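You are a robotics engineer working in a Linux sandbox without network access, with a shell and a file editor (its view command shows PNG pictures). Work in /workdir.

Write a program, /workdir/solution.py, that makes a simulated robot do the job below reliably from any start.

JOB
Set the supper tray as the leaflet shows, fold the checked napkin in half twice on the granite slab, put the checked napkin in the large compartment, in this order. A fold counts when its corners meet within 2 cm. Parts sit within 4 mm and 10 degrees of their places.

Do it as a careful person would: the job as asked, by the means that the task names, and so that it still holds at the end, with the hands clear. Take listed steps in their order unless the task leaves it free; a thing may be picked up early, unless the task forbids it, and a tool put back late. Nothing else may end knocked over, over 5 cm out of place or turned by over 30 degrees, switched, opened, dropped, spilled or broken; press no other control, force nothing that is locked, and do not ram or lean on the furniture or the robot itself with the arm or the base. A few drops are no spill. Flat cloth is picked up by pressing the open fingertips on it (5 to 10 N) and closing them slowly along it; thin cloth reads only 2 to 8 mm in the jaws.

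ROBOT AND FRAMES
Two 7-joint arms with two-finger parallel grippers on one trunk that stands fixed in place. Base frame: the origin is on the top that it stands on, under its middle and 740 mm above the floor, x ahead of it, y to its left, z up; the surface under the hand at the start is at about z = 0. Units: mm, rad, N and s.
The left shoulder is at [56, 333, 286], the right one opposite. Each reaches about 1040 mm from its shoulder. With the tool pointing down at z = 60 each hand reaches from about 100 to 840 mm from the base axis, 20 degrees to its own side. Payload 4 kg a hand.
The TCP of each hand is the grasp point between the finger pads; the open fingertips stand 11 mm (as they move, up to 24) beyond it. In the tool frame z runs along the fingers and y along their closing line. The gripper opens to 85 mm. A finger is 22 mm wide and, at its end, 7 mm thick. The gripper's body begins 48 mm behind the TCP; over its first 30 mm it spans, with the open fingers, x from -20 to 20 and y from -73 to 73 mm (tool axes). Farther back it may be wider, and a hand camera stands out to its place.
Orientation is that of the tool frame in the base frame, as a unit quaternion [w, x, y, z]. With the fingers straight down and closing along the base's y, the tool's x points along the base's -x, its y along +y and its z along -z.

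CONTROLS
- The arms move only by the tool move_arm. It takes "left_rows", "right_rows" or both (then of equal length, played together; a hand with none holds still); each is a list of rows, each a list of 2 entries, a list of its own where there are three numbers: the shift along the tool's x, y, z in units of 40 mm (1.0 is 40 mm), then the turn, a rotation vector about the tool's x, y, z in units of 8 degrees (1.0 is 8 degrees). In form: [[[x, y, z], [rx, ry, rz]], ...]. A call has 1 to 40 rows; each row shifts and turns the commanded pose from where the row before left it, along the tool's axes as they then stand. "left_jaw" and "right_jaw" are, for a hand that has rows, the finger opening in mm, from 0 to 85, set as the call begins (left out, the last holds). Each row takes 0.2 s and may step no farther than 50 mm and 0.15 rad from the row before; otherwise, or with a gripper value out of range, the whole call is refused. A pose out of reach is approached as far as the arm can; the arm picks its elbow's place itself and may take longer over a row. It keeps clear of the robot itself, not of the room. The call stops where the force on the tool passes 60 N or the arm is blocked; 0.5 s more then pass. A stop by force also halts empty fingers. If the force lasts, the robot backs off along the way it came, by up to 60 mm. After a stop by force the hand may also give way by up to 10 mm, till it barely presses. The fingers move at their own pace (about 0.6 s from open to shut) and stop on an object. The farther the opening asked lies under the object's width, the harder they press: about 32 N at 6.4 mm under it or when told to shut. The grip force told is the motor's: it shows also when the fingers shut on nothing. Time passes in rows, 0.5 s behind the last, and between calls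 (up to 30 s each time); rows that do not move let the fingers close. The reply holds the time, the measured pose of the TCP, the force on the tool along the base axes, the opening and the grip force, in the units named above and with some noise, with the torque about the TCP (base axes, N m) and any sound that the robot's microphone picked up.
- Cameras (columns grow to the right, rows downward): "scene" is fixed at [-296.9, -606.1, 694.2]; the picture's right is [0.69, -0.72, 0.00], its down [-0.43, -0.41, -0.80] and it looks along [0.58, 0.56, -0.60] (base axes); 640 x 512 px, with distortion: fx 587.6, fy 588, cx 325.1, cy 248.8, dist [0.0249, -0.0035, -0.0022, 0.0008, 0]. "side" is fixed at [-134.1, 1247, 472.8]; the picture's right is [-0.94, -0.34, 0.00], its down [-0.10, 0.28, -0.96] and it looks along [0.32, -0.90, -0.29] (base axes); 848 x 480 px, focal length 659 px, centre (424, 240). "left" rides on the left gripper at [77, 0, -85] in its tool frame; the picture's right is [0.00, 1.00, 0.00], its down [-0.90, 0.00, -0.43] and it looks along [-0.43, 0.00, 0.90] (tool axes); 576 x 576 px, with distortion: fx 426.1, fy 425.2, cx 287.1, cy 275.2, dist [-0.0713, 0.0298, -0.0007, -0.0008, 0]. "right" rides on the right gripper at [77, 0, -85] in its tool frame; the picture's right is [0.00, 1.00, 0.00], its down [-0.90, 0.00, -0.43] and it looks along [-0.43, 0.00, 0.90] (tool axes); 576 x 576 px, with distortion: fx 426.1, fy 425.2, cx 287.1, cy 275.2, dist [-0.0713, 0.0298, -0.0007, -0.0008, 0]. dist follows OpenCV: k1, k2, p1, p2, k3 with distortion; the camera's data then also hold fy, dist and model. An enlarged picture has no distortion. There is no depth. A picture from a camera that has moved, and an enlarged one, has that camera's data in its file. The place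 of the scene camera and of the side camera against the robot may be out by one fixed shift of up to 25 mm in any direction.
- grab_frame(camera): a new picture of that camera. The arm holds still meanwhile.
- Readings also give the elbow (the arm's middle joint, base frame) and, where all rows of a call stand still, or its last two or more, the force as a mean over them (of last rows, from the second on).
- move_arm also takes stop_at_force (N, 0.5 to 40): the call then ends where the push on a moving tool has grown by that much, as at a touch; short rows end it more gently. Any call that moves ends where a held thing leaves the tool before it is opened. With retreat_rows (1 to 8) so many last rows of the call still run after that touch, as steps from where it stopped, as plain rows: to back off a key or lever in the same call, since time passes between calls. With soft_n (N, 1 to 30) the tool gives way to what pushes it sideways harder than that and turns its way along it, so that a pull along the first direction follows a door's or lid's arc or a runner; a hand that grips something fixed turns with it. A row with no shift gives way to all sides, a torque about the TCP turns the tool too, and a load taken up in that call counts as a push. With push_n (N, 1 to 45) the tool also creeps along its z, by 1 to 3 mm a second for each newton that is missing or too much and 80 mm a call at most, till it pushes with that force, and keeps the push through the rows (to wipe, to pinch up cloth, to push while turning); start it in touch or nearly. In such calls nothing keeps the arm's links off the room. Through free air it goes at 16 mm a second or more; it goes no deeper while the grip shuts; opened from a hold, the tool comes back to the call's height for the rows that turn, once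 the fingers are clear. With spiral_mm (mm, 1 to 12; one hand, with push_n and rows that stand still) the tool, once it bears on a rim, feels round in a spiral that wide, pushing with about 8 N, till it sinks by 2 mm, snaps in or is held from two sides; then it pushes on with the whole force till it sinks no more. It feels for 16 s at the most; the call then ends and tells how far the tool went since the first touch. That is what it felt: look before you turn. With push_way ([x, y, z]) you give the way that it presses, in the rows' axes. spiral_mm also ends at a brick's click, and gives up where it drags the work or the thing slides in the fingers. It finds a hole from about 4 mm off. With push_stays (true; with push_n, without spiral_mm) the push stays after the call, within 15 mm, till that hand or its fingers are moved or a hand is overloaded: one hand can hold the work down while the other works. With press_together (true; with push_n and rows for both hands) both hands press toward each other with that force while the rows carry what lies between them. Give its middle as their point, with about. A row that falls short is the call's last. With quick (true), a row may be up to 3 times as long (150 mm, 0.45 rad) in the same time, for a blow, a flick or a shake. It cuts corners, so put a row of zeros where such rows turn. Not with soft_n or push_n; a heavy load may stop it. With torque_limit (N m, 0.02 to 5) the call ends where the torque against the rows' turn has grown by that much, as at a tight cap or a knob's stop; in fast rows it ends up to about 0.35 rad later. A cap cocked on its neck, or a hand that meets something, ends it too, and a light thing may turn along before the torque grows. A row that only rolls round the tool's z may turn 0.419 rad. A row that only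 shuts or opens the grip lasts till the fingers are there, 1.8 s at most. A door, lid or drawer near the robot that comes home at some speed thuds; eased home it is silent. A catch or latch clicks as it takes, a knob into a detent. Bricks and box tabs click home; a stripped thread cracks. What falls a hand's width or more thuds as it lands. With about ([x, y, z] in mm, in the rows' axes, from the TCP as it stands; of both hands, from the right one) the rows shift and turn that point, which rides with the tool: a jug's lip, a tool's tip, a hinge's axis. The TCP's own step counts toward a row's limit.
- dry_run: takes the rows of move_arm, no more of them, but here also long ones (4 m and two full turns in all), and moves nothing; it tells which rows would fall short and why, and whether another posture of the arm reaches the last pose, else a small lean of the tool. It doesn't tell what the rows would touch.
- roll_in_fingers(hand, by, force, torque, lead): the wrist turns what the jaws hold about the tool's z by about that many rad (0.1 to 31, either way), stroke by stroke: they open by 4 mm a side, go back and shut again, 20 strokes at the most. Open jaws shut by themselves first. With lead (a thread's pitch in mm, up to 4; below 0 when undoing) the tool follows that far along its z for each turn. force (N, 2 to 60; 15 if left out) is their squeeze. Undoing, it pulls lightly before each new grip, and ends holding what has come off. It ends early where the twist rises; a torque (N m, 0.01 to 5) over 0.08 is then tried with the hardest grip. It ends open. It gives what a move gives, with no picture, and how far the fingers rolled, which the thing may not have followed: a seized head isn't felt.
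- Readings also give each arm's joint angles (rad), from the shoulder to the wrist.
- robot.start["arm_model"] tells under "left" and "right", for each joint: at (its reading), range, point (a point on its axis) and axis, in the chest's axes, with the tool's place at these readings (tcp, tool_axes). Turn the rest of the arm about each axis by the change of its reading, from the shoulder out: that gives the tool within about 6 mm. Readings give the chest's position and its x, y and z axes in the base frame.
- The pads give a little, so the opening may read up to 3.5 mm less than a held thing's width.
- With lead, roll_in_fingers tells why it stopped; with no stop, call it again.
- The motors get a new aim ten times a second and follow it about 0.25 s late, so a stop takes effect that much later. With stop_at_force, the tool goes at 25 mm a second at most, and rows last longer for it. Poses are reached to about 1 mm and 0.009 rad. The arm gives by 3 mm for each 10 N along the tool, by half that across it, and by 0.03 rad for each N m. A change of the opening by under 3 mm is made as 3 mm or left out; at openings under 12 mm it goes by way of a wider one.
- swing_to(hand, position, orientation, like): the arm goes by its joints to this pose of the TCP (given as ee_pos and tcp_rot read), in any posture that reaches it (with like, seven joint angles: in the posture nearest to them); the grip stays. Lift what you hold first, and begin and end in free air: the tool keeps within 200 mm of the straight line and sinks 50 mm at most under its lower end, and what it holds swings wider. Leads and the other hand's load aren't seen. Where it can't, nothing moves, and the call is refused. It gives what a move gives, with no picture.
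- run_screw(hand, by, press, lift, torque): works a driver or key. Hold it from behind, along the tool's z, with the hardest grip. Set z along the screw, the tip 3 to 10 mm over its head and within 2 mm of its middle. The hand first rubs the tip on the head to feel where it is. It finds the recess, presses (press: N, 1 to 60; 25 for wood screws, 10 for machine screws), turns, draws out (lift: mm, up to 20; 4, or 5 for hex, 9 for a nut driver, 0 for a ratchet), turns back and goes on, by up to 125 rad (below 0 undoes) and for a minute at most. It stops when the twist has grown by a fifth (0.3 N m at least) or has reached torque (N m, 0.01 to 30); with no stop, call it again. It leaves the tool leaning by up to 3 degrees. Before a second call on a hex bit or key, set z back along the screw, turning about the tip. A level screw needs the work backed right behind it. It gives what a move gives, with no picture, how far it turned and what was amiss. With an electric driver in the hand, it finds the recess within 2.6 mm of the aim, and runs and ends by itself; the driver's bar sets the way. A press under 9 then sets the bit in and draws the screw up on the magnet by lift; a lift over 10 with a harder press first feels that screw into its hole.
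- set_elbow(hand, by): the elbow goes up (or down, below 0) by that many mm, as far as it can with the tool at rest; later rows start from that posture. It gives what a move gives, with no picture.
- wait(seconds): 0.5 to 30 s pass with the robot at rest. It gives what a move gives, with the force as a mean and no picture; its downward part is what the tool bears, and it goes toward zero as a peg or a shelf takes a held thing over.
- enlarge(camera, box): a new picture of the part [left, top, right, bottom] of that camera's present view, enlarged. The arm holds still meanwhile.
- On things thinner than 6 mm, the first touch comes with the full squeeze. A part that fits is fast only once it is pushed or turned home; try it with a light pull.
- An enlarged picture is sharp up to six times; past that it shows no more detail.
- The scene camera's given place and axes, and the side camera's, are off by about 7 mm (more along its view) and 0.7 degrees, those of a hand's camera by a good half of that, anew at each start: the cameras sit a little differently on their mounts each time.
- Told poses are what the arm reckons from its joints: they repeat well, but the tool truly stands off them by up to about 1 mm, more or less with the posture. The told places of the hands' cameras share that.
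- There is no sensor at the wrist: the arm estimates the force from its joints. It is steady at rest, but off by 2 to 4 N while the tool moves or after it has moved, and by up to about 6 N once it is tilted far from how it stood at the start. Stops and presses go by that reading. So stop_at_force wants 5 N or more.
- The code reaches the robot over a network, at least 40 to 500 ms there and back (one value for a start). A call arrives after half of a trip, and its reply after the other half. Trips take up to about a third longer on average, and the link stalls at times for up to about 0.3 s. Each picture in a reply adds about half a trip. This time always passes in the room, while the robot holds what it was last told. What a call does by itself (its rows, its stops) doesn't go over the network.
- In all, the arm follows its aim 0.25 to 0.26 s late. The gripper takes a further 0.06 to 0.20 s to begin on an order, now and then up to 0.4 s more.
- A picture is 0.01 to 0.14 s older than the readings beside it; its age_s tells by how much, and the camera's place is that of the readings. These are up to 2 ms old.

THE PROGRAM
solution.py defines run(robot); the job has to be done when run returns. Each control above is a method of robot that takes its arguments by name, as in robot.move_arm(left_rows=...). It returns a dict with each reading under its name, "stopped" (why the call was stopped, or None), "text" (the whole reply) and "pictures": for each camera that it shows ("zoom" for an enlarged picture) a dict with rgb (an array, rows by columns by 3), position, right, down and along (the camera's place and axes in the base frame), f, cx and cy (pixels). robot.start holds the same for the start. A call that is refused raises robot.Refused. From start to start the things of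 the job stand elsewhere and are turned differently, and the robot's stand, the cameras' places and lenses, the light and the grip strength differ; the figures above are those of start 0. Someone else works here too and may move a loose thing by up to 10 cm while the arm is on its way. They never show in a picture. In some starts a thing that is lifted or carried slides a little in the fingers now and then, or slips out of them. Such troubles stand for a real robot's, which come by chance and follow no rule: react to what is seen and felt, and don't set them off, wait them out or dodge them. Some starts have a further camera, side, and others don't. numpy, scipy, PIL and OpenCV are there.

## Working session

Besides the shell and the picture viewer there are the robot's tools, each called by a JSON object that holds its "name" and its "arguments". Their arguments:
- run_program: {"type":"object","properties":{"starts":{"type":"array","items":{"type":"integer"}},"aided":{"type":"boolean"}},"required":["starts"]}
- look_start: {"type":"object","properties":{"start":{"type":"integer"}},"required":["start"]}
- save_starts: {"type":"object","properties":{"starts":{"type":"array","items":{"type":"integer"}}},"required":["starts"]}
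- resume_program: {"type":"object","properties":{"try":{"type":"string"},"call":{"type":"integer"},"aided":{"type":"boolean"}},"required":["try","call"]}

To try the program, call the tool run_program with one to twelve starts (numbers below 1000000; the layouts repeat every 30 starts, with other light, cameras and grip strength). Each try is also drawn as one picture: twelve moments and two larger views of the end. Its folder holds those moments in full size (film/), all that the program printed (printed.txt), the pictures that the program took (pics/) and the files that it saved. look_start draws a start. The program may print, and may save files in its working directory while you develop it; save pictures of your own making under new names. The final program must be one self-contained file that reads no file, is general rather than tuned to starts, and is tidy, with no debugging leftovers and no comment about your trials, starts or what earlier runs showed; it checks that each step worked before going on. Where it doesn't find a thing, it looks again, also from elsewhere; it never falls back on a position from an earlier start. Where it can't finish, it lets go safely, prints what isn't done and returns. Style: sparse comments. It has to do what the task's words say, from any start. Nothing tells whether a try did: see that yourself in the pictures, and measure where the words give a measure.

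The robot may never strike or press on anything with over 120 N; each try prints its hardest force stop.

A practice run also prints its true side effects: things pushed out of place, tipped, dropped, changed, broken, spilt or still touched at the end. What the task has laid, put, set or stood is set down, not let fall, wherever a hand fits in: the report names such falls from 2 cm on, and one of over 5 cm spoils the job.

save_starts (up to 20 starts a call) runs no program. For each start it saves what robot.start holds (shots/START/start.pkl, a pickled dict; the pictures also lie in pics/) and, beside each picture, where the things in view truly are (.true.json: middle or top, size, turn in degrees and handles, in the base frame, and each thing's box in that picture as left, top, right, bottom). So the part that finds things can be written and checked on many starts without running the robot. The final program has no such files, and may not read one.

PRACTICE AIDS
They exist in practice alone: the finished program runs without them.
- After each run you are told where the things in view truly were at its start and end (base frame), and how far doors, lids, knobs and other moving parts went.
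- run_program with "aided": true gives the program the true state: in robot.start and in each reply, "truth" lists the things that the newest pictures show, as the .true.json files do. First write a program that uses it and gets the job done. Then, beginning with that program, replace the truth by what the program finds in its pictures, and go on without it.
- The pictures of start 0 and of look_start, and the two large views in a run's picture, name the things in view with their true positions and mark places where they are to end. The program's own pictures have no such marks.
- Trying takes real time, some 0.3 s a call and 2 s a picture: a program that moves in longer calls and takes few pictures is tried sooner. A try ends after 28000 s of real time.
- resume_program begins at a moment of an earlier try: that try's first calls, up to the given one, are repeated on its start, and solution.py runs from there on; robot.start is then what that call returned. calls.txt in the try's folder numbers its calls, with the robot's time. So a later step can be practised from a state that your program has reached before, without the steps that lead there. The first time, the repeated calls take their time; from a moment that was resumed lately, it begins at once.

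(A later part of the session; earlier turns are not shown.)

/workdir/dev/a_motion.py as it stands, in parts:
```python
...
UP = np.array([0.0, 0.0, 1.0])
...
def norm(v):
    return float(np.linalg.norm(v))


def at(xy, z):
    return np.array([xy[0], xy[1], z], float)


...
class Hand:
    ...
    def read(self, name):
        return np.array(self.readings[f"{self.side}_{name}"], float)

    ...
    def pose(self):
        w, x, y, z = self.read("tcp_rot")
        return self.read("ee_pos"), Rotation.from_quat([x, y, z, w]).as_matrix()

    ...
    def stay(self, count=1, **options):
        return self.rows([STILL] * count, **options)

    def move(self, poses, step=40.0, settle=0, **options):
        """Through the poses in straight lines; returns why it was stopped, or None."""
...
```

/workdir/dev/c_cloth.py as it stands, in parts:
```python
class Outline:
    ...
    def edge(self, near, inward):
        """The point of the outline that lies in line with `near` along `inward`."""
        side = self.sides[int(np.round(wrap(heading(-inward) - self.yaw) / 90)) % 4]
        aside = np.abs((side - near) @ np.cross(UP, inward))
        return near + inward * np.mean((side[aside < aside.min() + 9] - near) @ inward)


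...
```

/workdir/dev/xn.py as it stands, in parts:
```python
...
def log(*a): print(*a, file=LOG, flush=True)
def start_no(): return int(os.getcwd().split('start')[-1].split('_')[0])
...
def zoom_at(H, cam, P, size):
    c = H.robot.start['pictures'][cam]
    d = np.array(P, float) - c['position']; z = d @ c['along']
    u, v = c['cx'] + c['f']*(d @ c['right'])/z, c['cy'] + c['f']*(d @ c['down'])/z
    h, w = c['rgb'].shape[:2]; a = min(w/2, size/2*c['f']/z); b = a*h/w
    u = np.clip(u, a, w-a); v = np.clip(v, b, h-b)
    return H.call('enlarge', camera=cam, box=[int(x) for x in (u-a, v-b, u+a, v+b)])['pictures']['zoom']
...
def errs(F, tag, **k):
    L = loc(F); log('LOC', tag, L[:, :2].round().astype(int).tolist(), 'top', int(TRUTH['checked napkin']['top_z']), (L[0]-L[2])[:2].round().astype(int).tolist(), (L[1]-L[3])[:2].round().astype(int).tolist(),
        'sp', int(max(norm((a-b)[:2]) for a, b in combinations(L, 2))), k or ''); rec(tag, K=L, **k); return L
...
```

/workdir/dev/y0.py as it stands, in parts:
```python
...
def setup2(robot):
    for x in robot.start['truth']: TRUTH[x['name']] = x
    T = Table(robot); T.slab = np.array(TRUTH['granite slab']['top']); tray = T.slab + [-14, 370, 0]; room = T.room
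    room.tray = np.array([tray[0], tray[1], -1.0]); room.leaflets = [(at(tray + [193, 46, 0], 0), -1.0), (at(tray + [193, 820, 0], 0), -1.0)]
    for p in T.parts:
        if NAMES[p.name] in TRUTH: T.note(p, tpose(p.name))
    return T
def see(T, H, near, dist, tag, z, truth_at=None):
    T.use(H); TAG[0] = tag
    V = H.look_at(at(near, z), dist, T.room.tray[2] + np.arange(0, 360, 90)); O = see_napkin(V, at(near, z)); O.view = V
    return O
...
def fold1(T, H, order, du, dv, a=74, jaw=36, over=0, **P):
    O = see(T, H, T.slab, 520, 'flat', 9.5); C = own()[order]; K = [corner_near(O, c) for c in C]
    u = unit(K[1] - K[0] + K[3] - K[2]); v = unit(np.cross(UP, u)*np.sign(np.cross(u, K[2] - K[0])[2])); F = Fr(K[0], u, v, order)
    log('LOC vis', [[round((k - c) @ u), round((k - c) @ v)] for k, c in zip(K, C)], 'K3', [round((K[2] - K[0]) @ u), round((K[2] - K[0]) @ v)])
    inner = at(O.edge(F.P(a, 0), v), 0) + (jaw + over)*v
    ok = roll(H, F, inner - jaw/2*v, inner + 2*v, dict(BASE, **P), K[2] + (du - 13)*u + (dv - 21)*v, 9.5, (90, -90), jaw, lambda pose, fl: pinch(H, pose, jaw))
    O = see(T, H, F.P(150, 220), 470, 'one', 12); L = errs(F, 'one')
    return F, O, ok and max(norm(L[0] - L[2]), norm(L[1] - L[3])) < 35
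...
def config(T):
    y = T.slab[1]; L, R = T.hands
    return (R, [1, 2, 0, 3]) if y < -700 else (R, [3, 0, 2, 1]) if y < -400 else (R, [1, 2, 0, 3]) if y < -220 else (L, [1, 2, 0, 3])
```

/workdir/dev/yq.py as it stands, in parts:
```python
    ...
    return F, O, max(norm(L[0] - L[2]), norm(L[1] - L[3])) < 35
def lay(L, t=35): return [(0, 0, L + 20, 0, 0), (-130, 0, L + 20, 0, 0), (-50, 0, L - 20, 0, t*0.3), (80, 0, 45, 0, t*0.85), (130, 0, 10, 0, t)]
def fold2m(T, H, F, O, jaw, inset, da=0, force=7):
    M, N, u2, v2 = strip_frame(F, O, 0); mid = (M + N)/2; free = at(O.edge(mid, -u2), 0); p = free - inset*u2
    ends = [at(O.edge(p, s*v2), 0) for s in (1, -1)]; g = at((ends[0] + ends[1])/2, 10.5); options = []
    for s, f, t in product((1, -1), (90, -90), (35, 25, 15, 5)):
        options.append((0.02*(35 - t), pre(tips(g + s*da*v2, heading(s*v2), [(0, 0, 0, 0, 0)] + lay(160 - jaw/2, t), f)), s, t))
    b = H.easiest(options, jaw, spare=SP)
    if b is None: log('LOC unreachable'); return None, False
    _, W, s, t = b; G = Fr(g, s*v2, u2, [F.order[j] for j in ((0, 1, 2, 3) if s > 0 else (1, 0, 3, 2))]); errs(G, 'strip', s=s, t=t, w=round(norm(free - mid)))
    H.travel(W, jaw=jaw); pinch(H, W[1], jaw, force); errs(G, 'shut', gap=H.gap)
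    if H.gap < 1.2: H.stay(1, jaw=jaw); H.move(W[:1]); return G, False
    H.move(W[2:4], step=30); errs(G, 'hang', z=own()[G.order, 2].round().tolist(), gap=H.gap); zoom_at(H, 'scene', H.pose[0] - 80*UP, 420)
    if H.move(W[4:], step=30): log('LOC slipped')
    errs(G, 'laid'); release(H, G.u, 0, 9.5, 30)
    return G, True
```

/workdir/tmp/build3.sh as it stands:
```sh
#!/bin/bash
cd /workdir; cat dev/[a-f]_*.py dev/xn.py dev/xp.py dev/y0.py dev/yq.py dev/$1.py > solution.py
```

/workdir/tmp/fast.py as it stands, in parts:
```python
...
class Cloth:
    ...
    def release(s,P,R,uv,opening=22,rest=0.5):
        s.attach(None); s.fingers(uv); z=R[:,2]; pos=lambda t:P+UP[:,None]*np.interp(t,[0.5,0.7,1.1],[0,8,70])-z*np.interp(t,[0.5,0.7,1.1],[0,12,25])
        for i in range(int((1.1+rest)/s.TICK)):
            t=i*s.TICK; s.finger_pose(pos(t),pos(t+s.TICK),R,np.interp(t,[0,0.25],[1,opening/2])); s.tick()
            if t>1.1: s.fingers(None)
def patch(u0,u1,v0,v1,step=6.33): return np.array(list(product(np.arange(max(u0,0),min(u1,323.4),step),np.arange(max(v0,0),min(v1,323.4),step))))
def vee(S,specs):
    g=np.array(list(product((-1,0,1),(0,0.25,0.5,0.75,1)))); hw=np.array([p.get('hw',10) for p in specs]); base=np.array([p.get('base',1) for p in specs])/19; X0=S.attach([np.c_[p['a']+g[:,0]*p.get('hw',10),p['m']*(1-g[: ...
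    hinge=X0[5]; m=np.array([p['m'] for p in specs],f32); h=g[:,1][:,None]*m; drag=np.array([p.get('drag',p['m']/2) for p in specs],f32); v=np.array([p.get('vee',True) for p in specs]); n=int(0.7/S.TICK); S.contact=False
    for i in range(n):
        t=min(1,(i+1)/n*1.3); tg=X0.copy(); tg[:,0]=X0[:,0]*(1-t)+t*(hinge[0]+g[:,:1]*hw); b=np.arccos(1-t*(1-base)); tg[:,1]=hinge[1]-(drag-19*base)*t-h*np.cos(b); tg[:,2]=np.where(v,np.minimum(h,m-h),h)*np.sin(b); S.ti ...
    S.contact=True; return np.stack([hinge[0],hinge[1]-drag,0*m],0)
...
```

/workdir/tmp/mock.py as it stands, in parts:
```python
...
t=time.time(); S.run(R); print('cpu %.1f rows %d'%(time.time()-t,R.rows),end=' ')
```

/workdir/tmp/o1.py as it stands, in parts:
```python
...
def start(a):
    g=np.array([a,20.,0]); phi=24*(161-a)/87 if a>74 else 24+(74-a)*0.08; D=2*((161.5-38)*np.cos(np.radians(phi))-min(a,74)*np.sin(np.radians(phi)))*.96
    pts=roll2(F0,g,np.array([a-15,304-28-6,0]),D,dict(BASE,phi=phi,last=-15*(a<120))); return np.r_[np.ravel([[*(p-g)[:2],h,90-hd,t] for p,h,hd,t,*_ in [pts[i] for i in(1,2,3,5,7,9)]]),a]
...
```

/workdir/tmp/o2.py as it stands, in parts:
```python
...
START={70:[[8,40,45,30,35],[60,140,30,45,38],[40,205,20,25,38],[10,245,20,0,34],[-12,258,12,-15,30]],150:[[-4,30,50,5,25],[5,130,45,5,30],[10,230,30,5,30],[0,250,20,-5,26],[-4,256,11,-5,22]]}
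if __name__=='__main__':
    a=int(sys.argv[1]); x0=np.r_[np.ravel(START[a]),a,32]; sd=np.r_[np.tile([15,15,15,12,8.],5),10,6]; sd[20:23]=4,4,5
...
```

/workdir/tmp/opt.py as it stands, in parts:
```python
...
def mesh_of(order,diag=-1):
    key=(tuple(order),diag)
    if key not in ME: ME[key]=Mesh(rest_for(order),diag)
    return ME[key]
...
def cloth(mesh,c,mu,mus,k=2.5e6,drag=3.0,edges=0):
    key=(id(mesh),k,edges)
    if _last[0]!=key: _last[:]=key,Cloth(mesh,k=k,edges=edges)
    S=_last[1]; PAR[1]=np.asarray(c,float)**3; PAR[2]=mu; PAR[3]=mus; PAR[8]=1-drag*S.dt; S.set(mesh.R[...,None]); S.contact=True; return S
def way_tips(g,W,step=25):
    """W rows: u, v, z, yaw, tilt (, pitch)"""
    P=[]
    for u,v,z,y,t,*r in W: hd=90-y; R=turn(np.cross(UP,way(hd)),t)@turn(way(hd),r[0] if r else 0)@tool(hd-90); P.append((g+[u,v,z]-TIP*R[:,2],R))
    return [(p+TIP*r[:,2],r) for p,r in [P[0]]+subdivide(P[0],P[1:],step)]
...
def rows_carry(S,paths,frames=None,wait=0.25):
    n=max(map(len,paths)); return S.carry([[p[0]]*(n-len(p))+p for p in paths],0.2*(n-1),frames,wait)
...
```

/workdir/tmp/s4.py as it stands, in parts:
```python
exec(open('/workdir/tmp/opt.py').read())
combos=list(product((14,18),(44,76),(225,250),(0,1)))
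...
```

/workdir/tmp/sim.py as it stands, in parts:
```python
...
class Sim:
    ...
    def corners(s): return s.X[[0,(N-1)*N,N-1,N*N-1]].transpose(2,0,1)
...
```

View /workdir/tmp/m1.png

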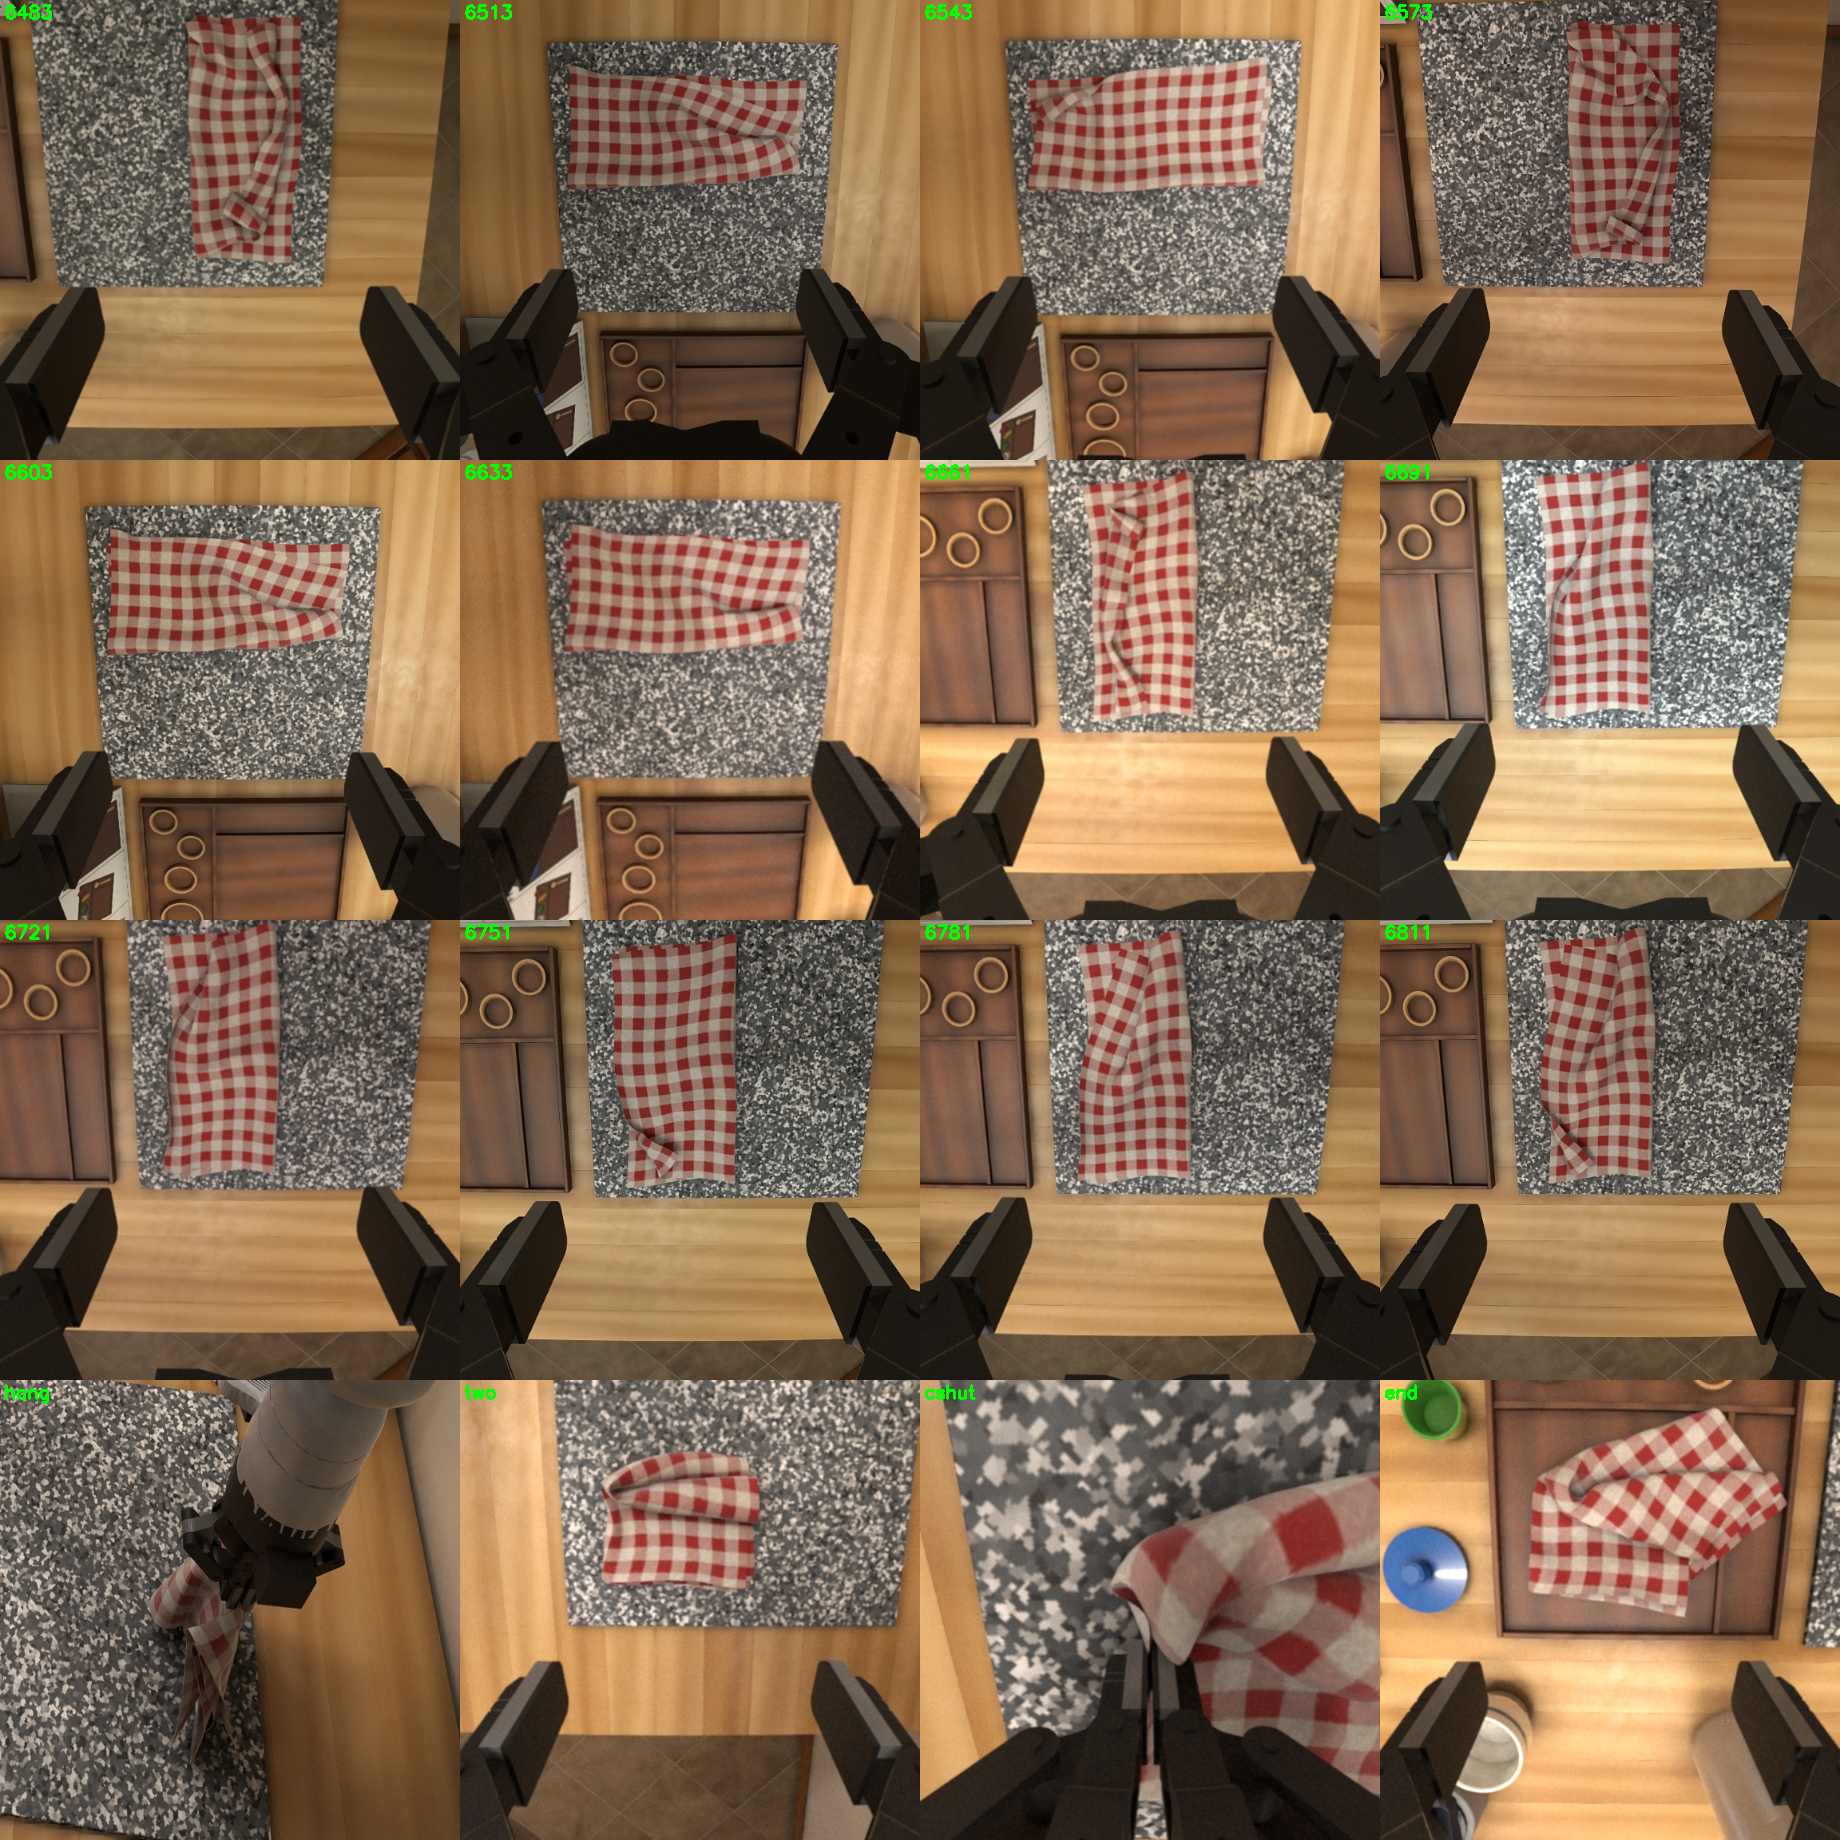

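```bash
cd /workdir; cat > tmp/s5.py <<'EOF'
exec(open('/workdir/tmp/opt.py').read())
def go(a,m,v,W,step=25,fr=None,cs=(9,11,13,16)):
    combos=list(product(cs,(.35,.5),(.8,1.2)))
    S=cloth(mesh_of([1,2,0,3]),*np.array(combos).T,k=2e6,drag=3)
    g=vee(S,[dict(a=a,m=m,drag=0.1 if not v else m/2,hw=10,base=1,kg=.25,vee=v)]*16)
    P,R=rows_carry(S,[way_tips(g[:,b],[np.zeros(5),*W],step) for b in range(16)],fr); S.release(P,R,patch(a-19,a+20,0,50),rest=0.1); K=S.corners()
    if fr is not None: fr.append(S.X.copy())
    e=np.c_[np.linalg.norm((K[:,0]-K[:,2])[:,:2],axis=1),np.linalg.norm((K[:,1]-K[:,3])[:,:2],axis=1)].round().astype(int); return S,' '.join('%d/%d'%tuple(x) for x in e)
if __name__=='__main__':
    PB=[[21,74,63,36,24],[53,107,45,47,22],[13,200,51,-7,20],[17,268,40,0,4],[-10,256,18,-22,0]]
    PA=[[26,72,64,19,31],[36,89,53,40,2],[42,181,39,12,25],[21,267,42,-4,21],[-8,251,10,-20,25]]
    print('A',go(78,36,True,PA,17)[1]); print('B',go(60,36,True,PB,20)[1])
    for h in (15,30,60):
        print('mid noV',h,go(161,16,False,[[0,h,h,0,30],[0,260,h,0,35],[0,292,8,0,35]])[1])
    for a in (20,74):
        for phi in (20,35):
            D=2*(145*np.cos(np.radians(phi))-a*np.sin(np.radians(phi))*0)*.9; n=np.array([np.sin(np.radians(phi)),np.cos(np.radians(phi))])
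            print('roll noV',a,phi,go(a,16,False,[[*(40*n),40,phi,30],[*(D*n),25,2*phi,35],[*(D*n/2+[0,150]),20,phi,35],[0,292,8,0,35]])[1])
EOF
OMP_NUM_THREADS=1 N=22 python tmp/s5.py
```

```text
A 110/103 112/79 93/11 48/24 96/84 96/99 38/25 43/50 77/5 72/109 64/59 31/3 42/3 25/5 72/5 96/3
B 70/15 49/98 77/116 71/59 84/84 95/6 46/42 70/30 47/15 126/43 71/87 51/20 3/8 120/17 2/9 111/8
mid noV 15 98/23 125/27 64/17 133/15 22/21 135/25 58/15 88/50 23/21 45/39 17/18 149/19 19/22 32/25 17/19 17/20
mid noV 30 103/19 122/22 153/40 135/14 108/20 146/21 121/16 140/17 109/21 77/22 17/18 78/18 124/22 63/22 17/19 55/19
mid noV 60 166/19 124/93 139/15 37/16 51/133 125/136 84/17 90/92 190/20 148/20 134/17 162/16 18/20 105/21 17/18 17/18
roll noV 20 20 28/42 59/84 18/44 20/53 24/45 50/95 16/16 22/64 28/54 48/92 19/30 25/48 21/37 46/81 19/28 22/42
roll noV 20 35 34/102 57/104 19/95 22/81 41/56 47/73 20/32 37/69 47/73 107/129 20/31 35/67 36/62 51/95 20/31 30/58
roll noV 74 20 86/49 86/35 29/4 76/13 39/19 101/183 52/54 13/74 85/31 89/49 38/9 70/20 20/31 44/41 8/6 35/17
roll noV 74 35 65/29 77/73 97/73 65/14 89/35 26/63 52/10 79/40 86/35 95/64 73/8 84/28 21/35 28/56 8/7 63/28
```

```bash
cd /workdir; python - <<'EOF'
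import re
s=open('dev/yq.py').read()
s=s.replace("def fold2m(T, H, F, O, jaw, inset, da=0, force=7):","def let_go(H, fwd, opening, dist, up):\n    H.stay(1, jaw=opening); p, R = H.pose; H.move([(p + dist*fwd + up*UP, R), (p + (dist + 20)*fwd + (up + 60)*UP, R)], step=15)\ndef fold2m(T, H, F, O, jaw, inset, da=0, force=7, rel=(16, 45, 12), tmax=45):")
s=s.replace("(35, 25, 15, 5)):\n        options.append((0.02*(35 - t)","(tmax, tmax - 10, tmax - 20, tmax - 30)):\n        options.append((0.02*(45 - t)")
s=s.replace("errs(G, 'laid'); release(H, G.u, 0, 9.5, 30)","errs(G, 'laid'); zoom_at(H, 'scene', H.pose[0] - 80*G.u, 420); let_go(H, G.u, *rel)")
s=s.replace("mid = (M + N)/2; free = at(O.edge(mid, -u2), 0); p = free - inset*u2","mid = (M + N)/2; free = at(O.edge(mid, -u2), 0); p = free - inset*u2")
s=s.replace("(130, 0, 10, 0, t)]","(130, 0, 14, 0, t)]")
open('dev/yq.py','w').write(s)
EOF
cat > dev/y3.py <<'EOF'
V2 = [(44, 73), (60, 73), (76, 73), (52, 88), (52, 60), (36, 80)]
def run(robot):
    T = setup2(robot); H, order = config(T); i = (start_no()//30) % 12; log('LOC variant', V2[i % 6], order)
    F, O, ok = fold1(T, H, order, -1, -8)
    G, ok = fold2m(T, H, F, O, *V2[i % 6])
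    if not ok: return
    O = see(T, H, G.P(60, 0), 380, 'two', 16); L = errs(G, 'two')
EOF
bash tmp/build3.sh y3; for s in 6483; do timeout 250 python tmp/mock.py $s 2>&1 | tail -n 5; done
python - <<'EOF'
import pickle,numpy as np,json
for n in range(40):
    s=pickle.load(open('/workdir/shots/%d/start.pkl'%n,'rb')); T={t['name']:t for c in ('right','left','scene') for t in json.load(open('/workdir/shots/%d/pics/000_%s.true.json'%(n,c)))['things']}
    P=np.array(T['granite slab']['top']); o=[]
    for cam in('scene','side'):
        c=s['pictures'].get(cam)
        if c is None: continue
        d=P+np.array([[a,b,0] for a in(-170,170) for b in(-170,170)])-c['position']; z=d@c['along']; u=c['cx']+c['f']*(d@c['right'])/z; v=c['cy']+c['f']*(d@c['down'])/z; h,w=c['rgb'].shape[:2]
        o.append((cam,(c['position']-P).round().astype(int).tolist(),int(((u>0)&(u<w)&(v>0)&(v<h)).sum())))
    if n<14 or n>35: print(n,P[1],o)
EOF
```

```text
cpu 1.3 rows 241 0 -240.0 [('scene', [-668, -366, 686], 4), ('side', [-505, 1487, 465], 4)]
1 -806.0 [('scene', [-525, 997, 677], 4), ('side', [-574, -567, 404], 4)]
2 -169.0 [('scene', [-383, 1285, 985], 4), ('side', [27, -717, 477], 4)]
3 -593.0 [('scene', [-327, 762, 967], 4), ('side', [-1354, -1456, 870], 4)]
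4 -593.0 [('scene', [-490, -436, 746], 4), ('side', [-768, 952, 391], 4)]
5 -593.0 [('scene', [-473, 823, 894], 4), ('side', [-822, -771, 617], 4)]
6 -806.0 [('scene', [-257, 863, 985], 4), ('side', [-672, -924, 413], 4)]
7 -134.0 [('scene', [-761, 942, 1072], 4), ('side', [-695, 1328, 626], 4)]
8 -169.0 [('scene', [-363, 965, 777], 4), ('side', [154, -952, 697], 4)]
9 -806.0 [('scene', [-478, 991, 744], 4), ('side', [-582, -540, 462], 4)]
10 -169.0 [('scene', [-648, 1173, 950], 4), ('side', [-1217, 1397, 789], 4)]
11 -240.0 [('scene', [-416, 1335, 859], 4), ('side', [-962, -731, 408], 4)]
12 -593.0 [('scene', [-644, -458, 1148], 4), ('side', [-397, -637, 423], 4)]
13 -205.0 [('scene', [-713, 1125, 936], 4), ('side', [-286, 1148, 490], 4)]
36 -806.0 [('scene', [-448, 929, 853], 4), ('side', [-706, 1403, 614], 4)]
37 -134.0 [('scene', [-457, 1004, 658], 4), ('side', [-365, -689, 345], 4)]
38 -169.0 [('scene', [-514, 929, 724], 4), ('side', [-477, 1484, 455], 4)]
39 -806.0 [('scene', [-635, -621, 1017], 4), ('side', [-1003, 1173, 584], 4)]
```

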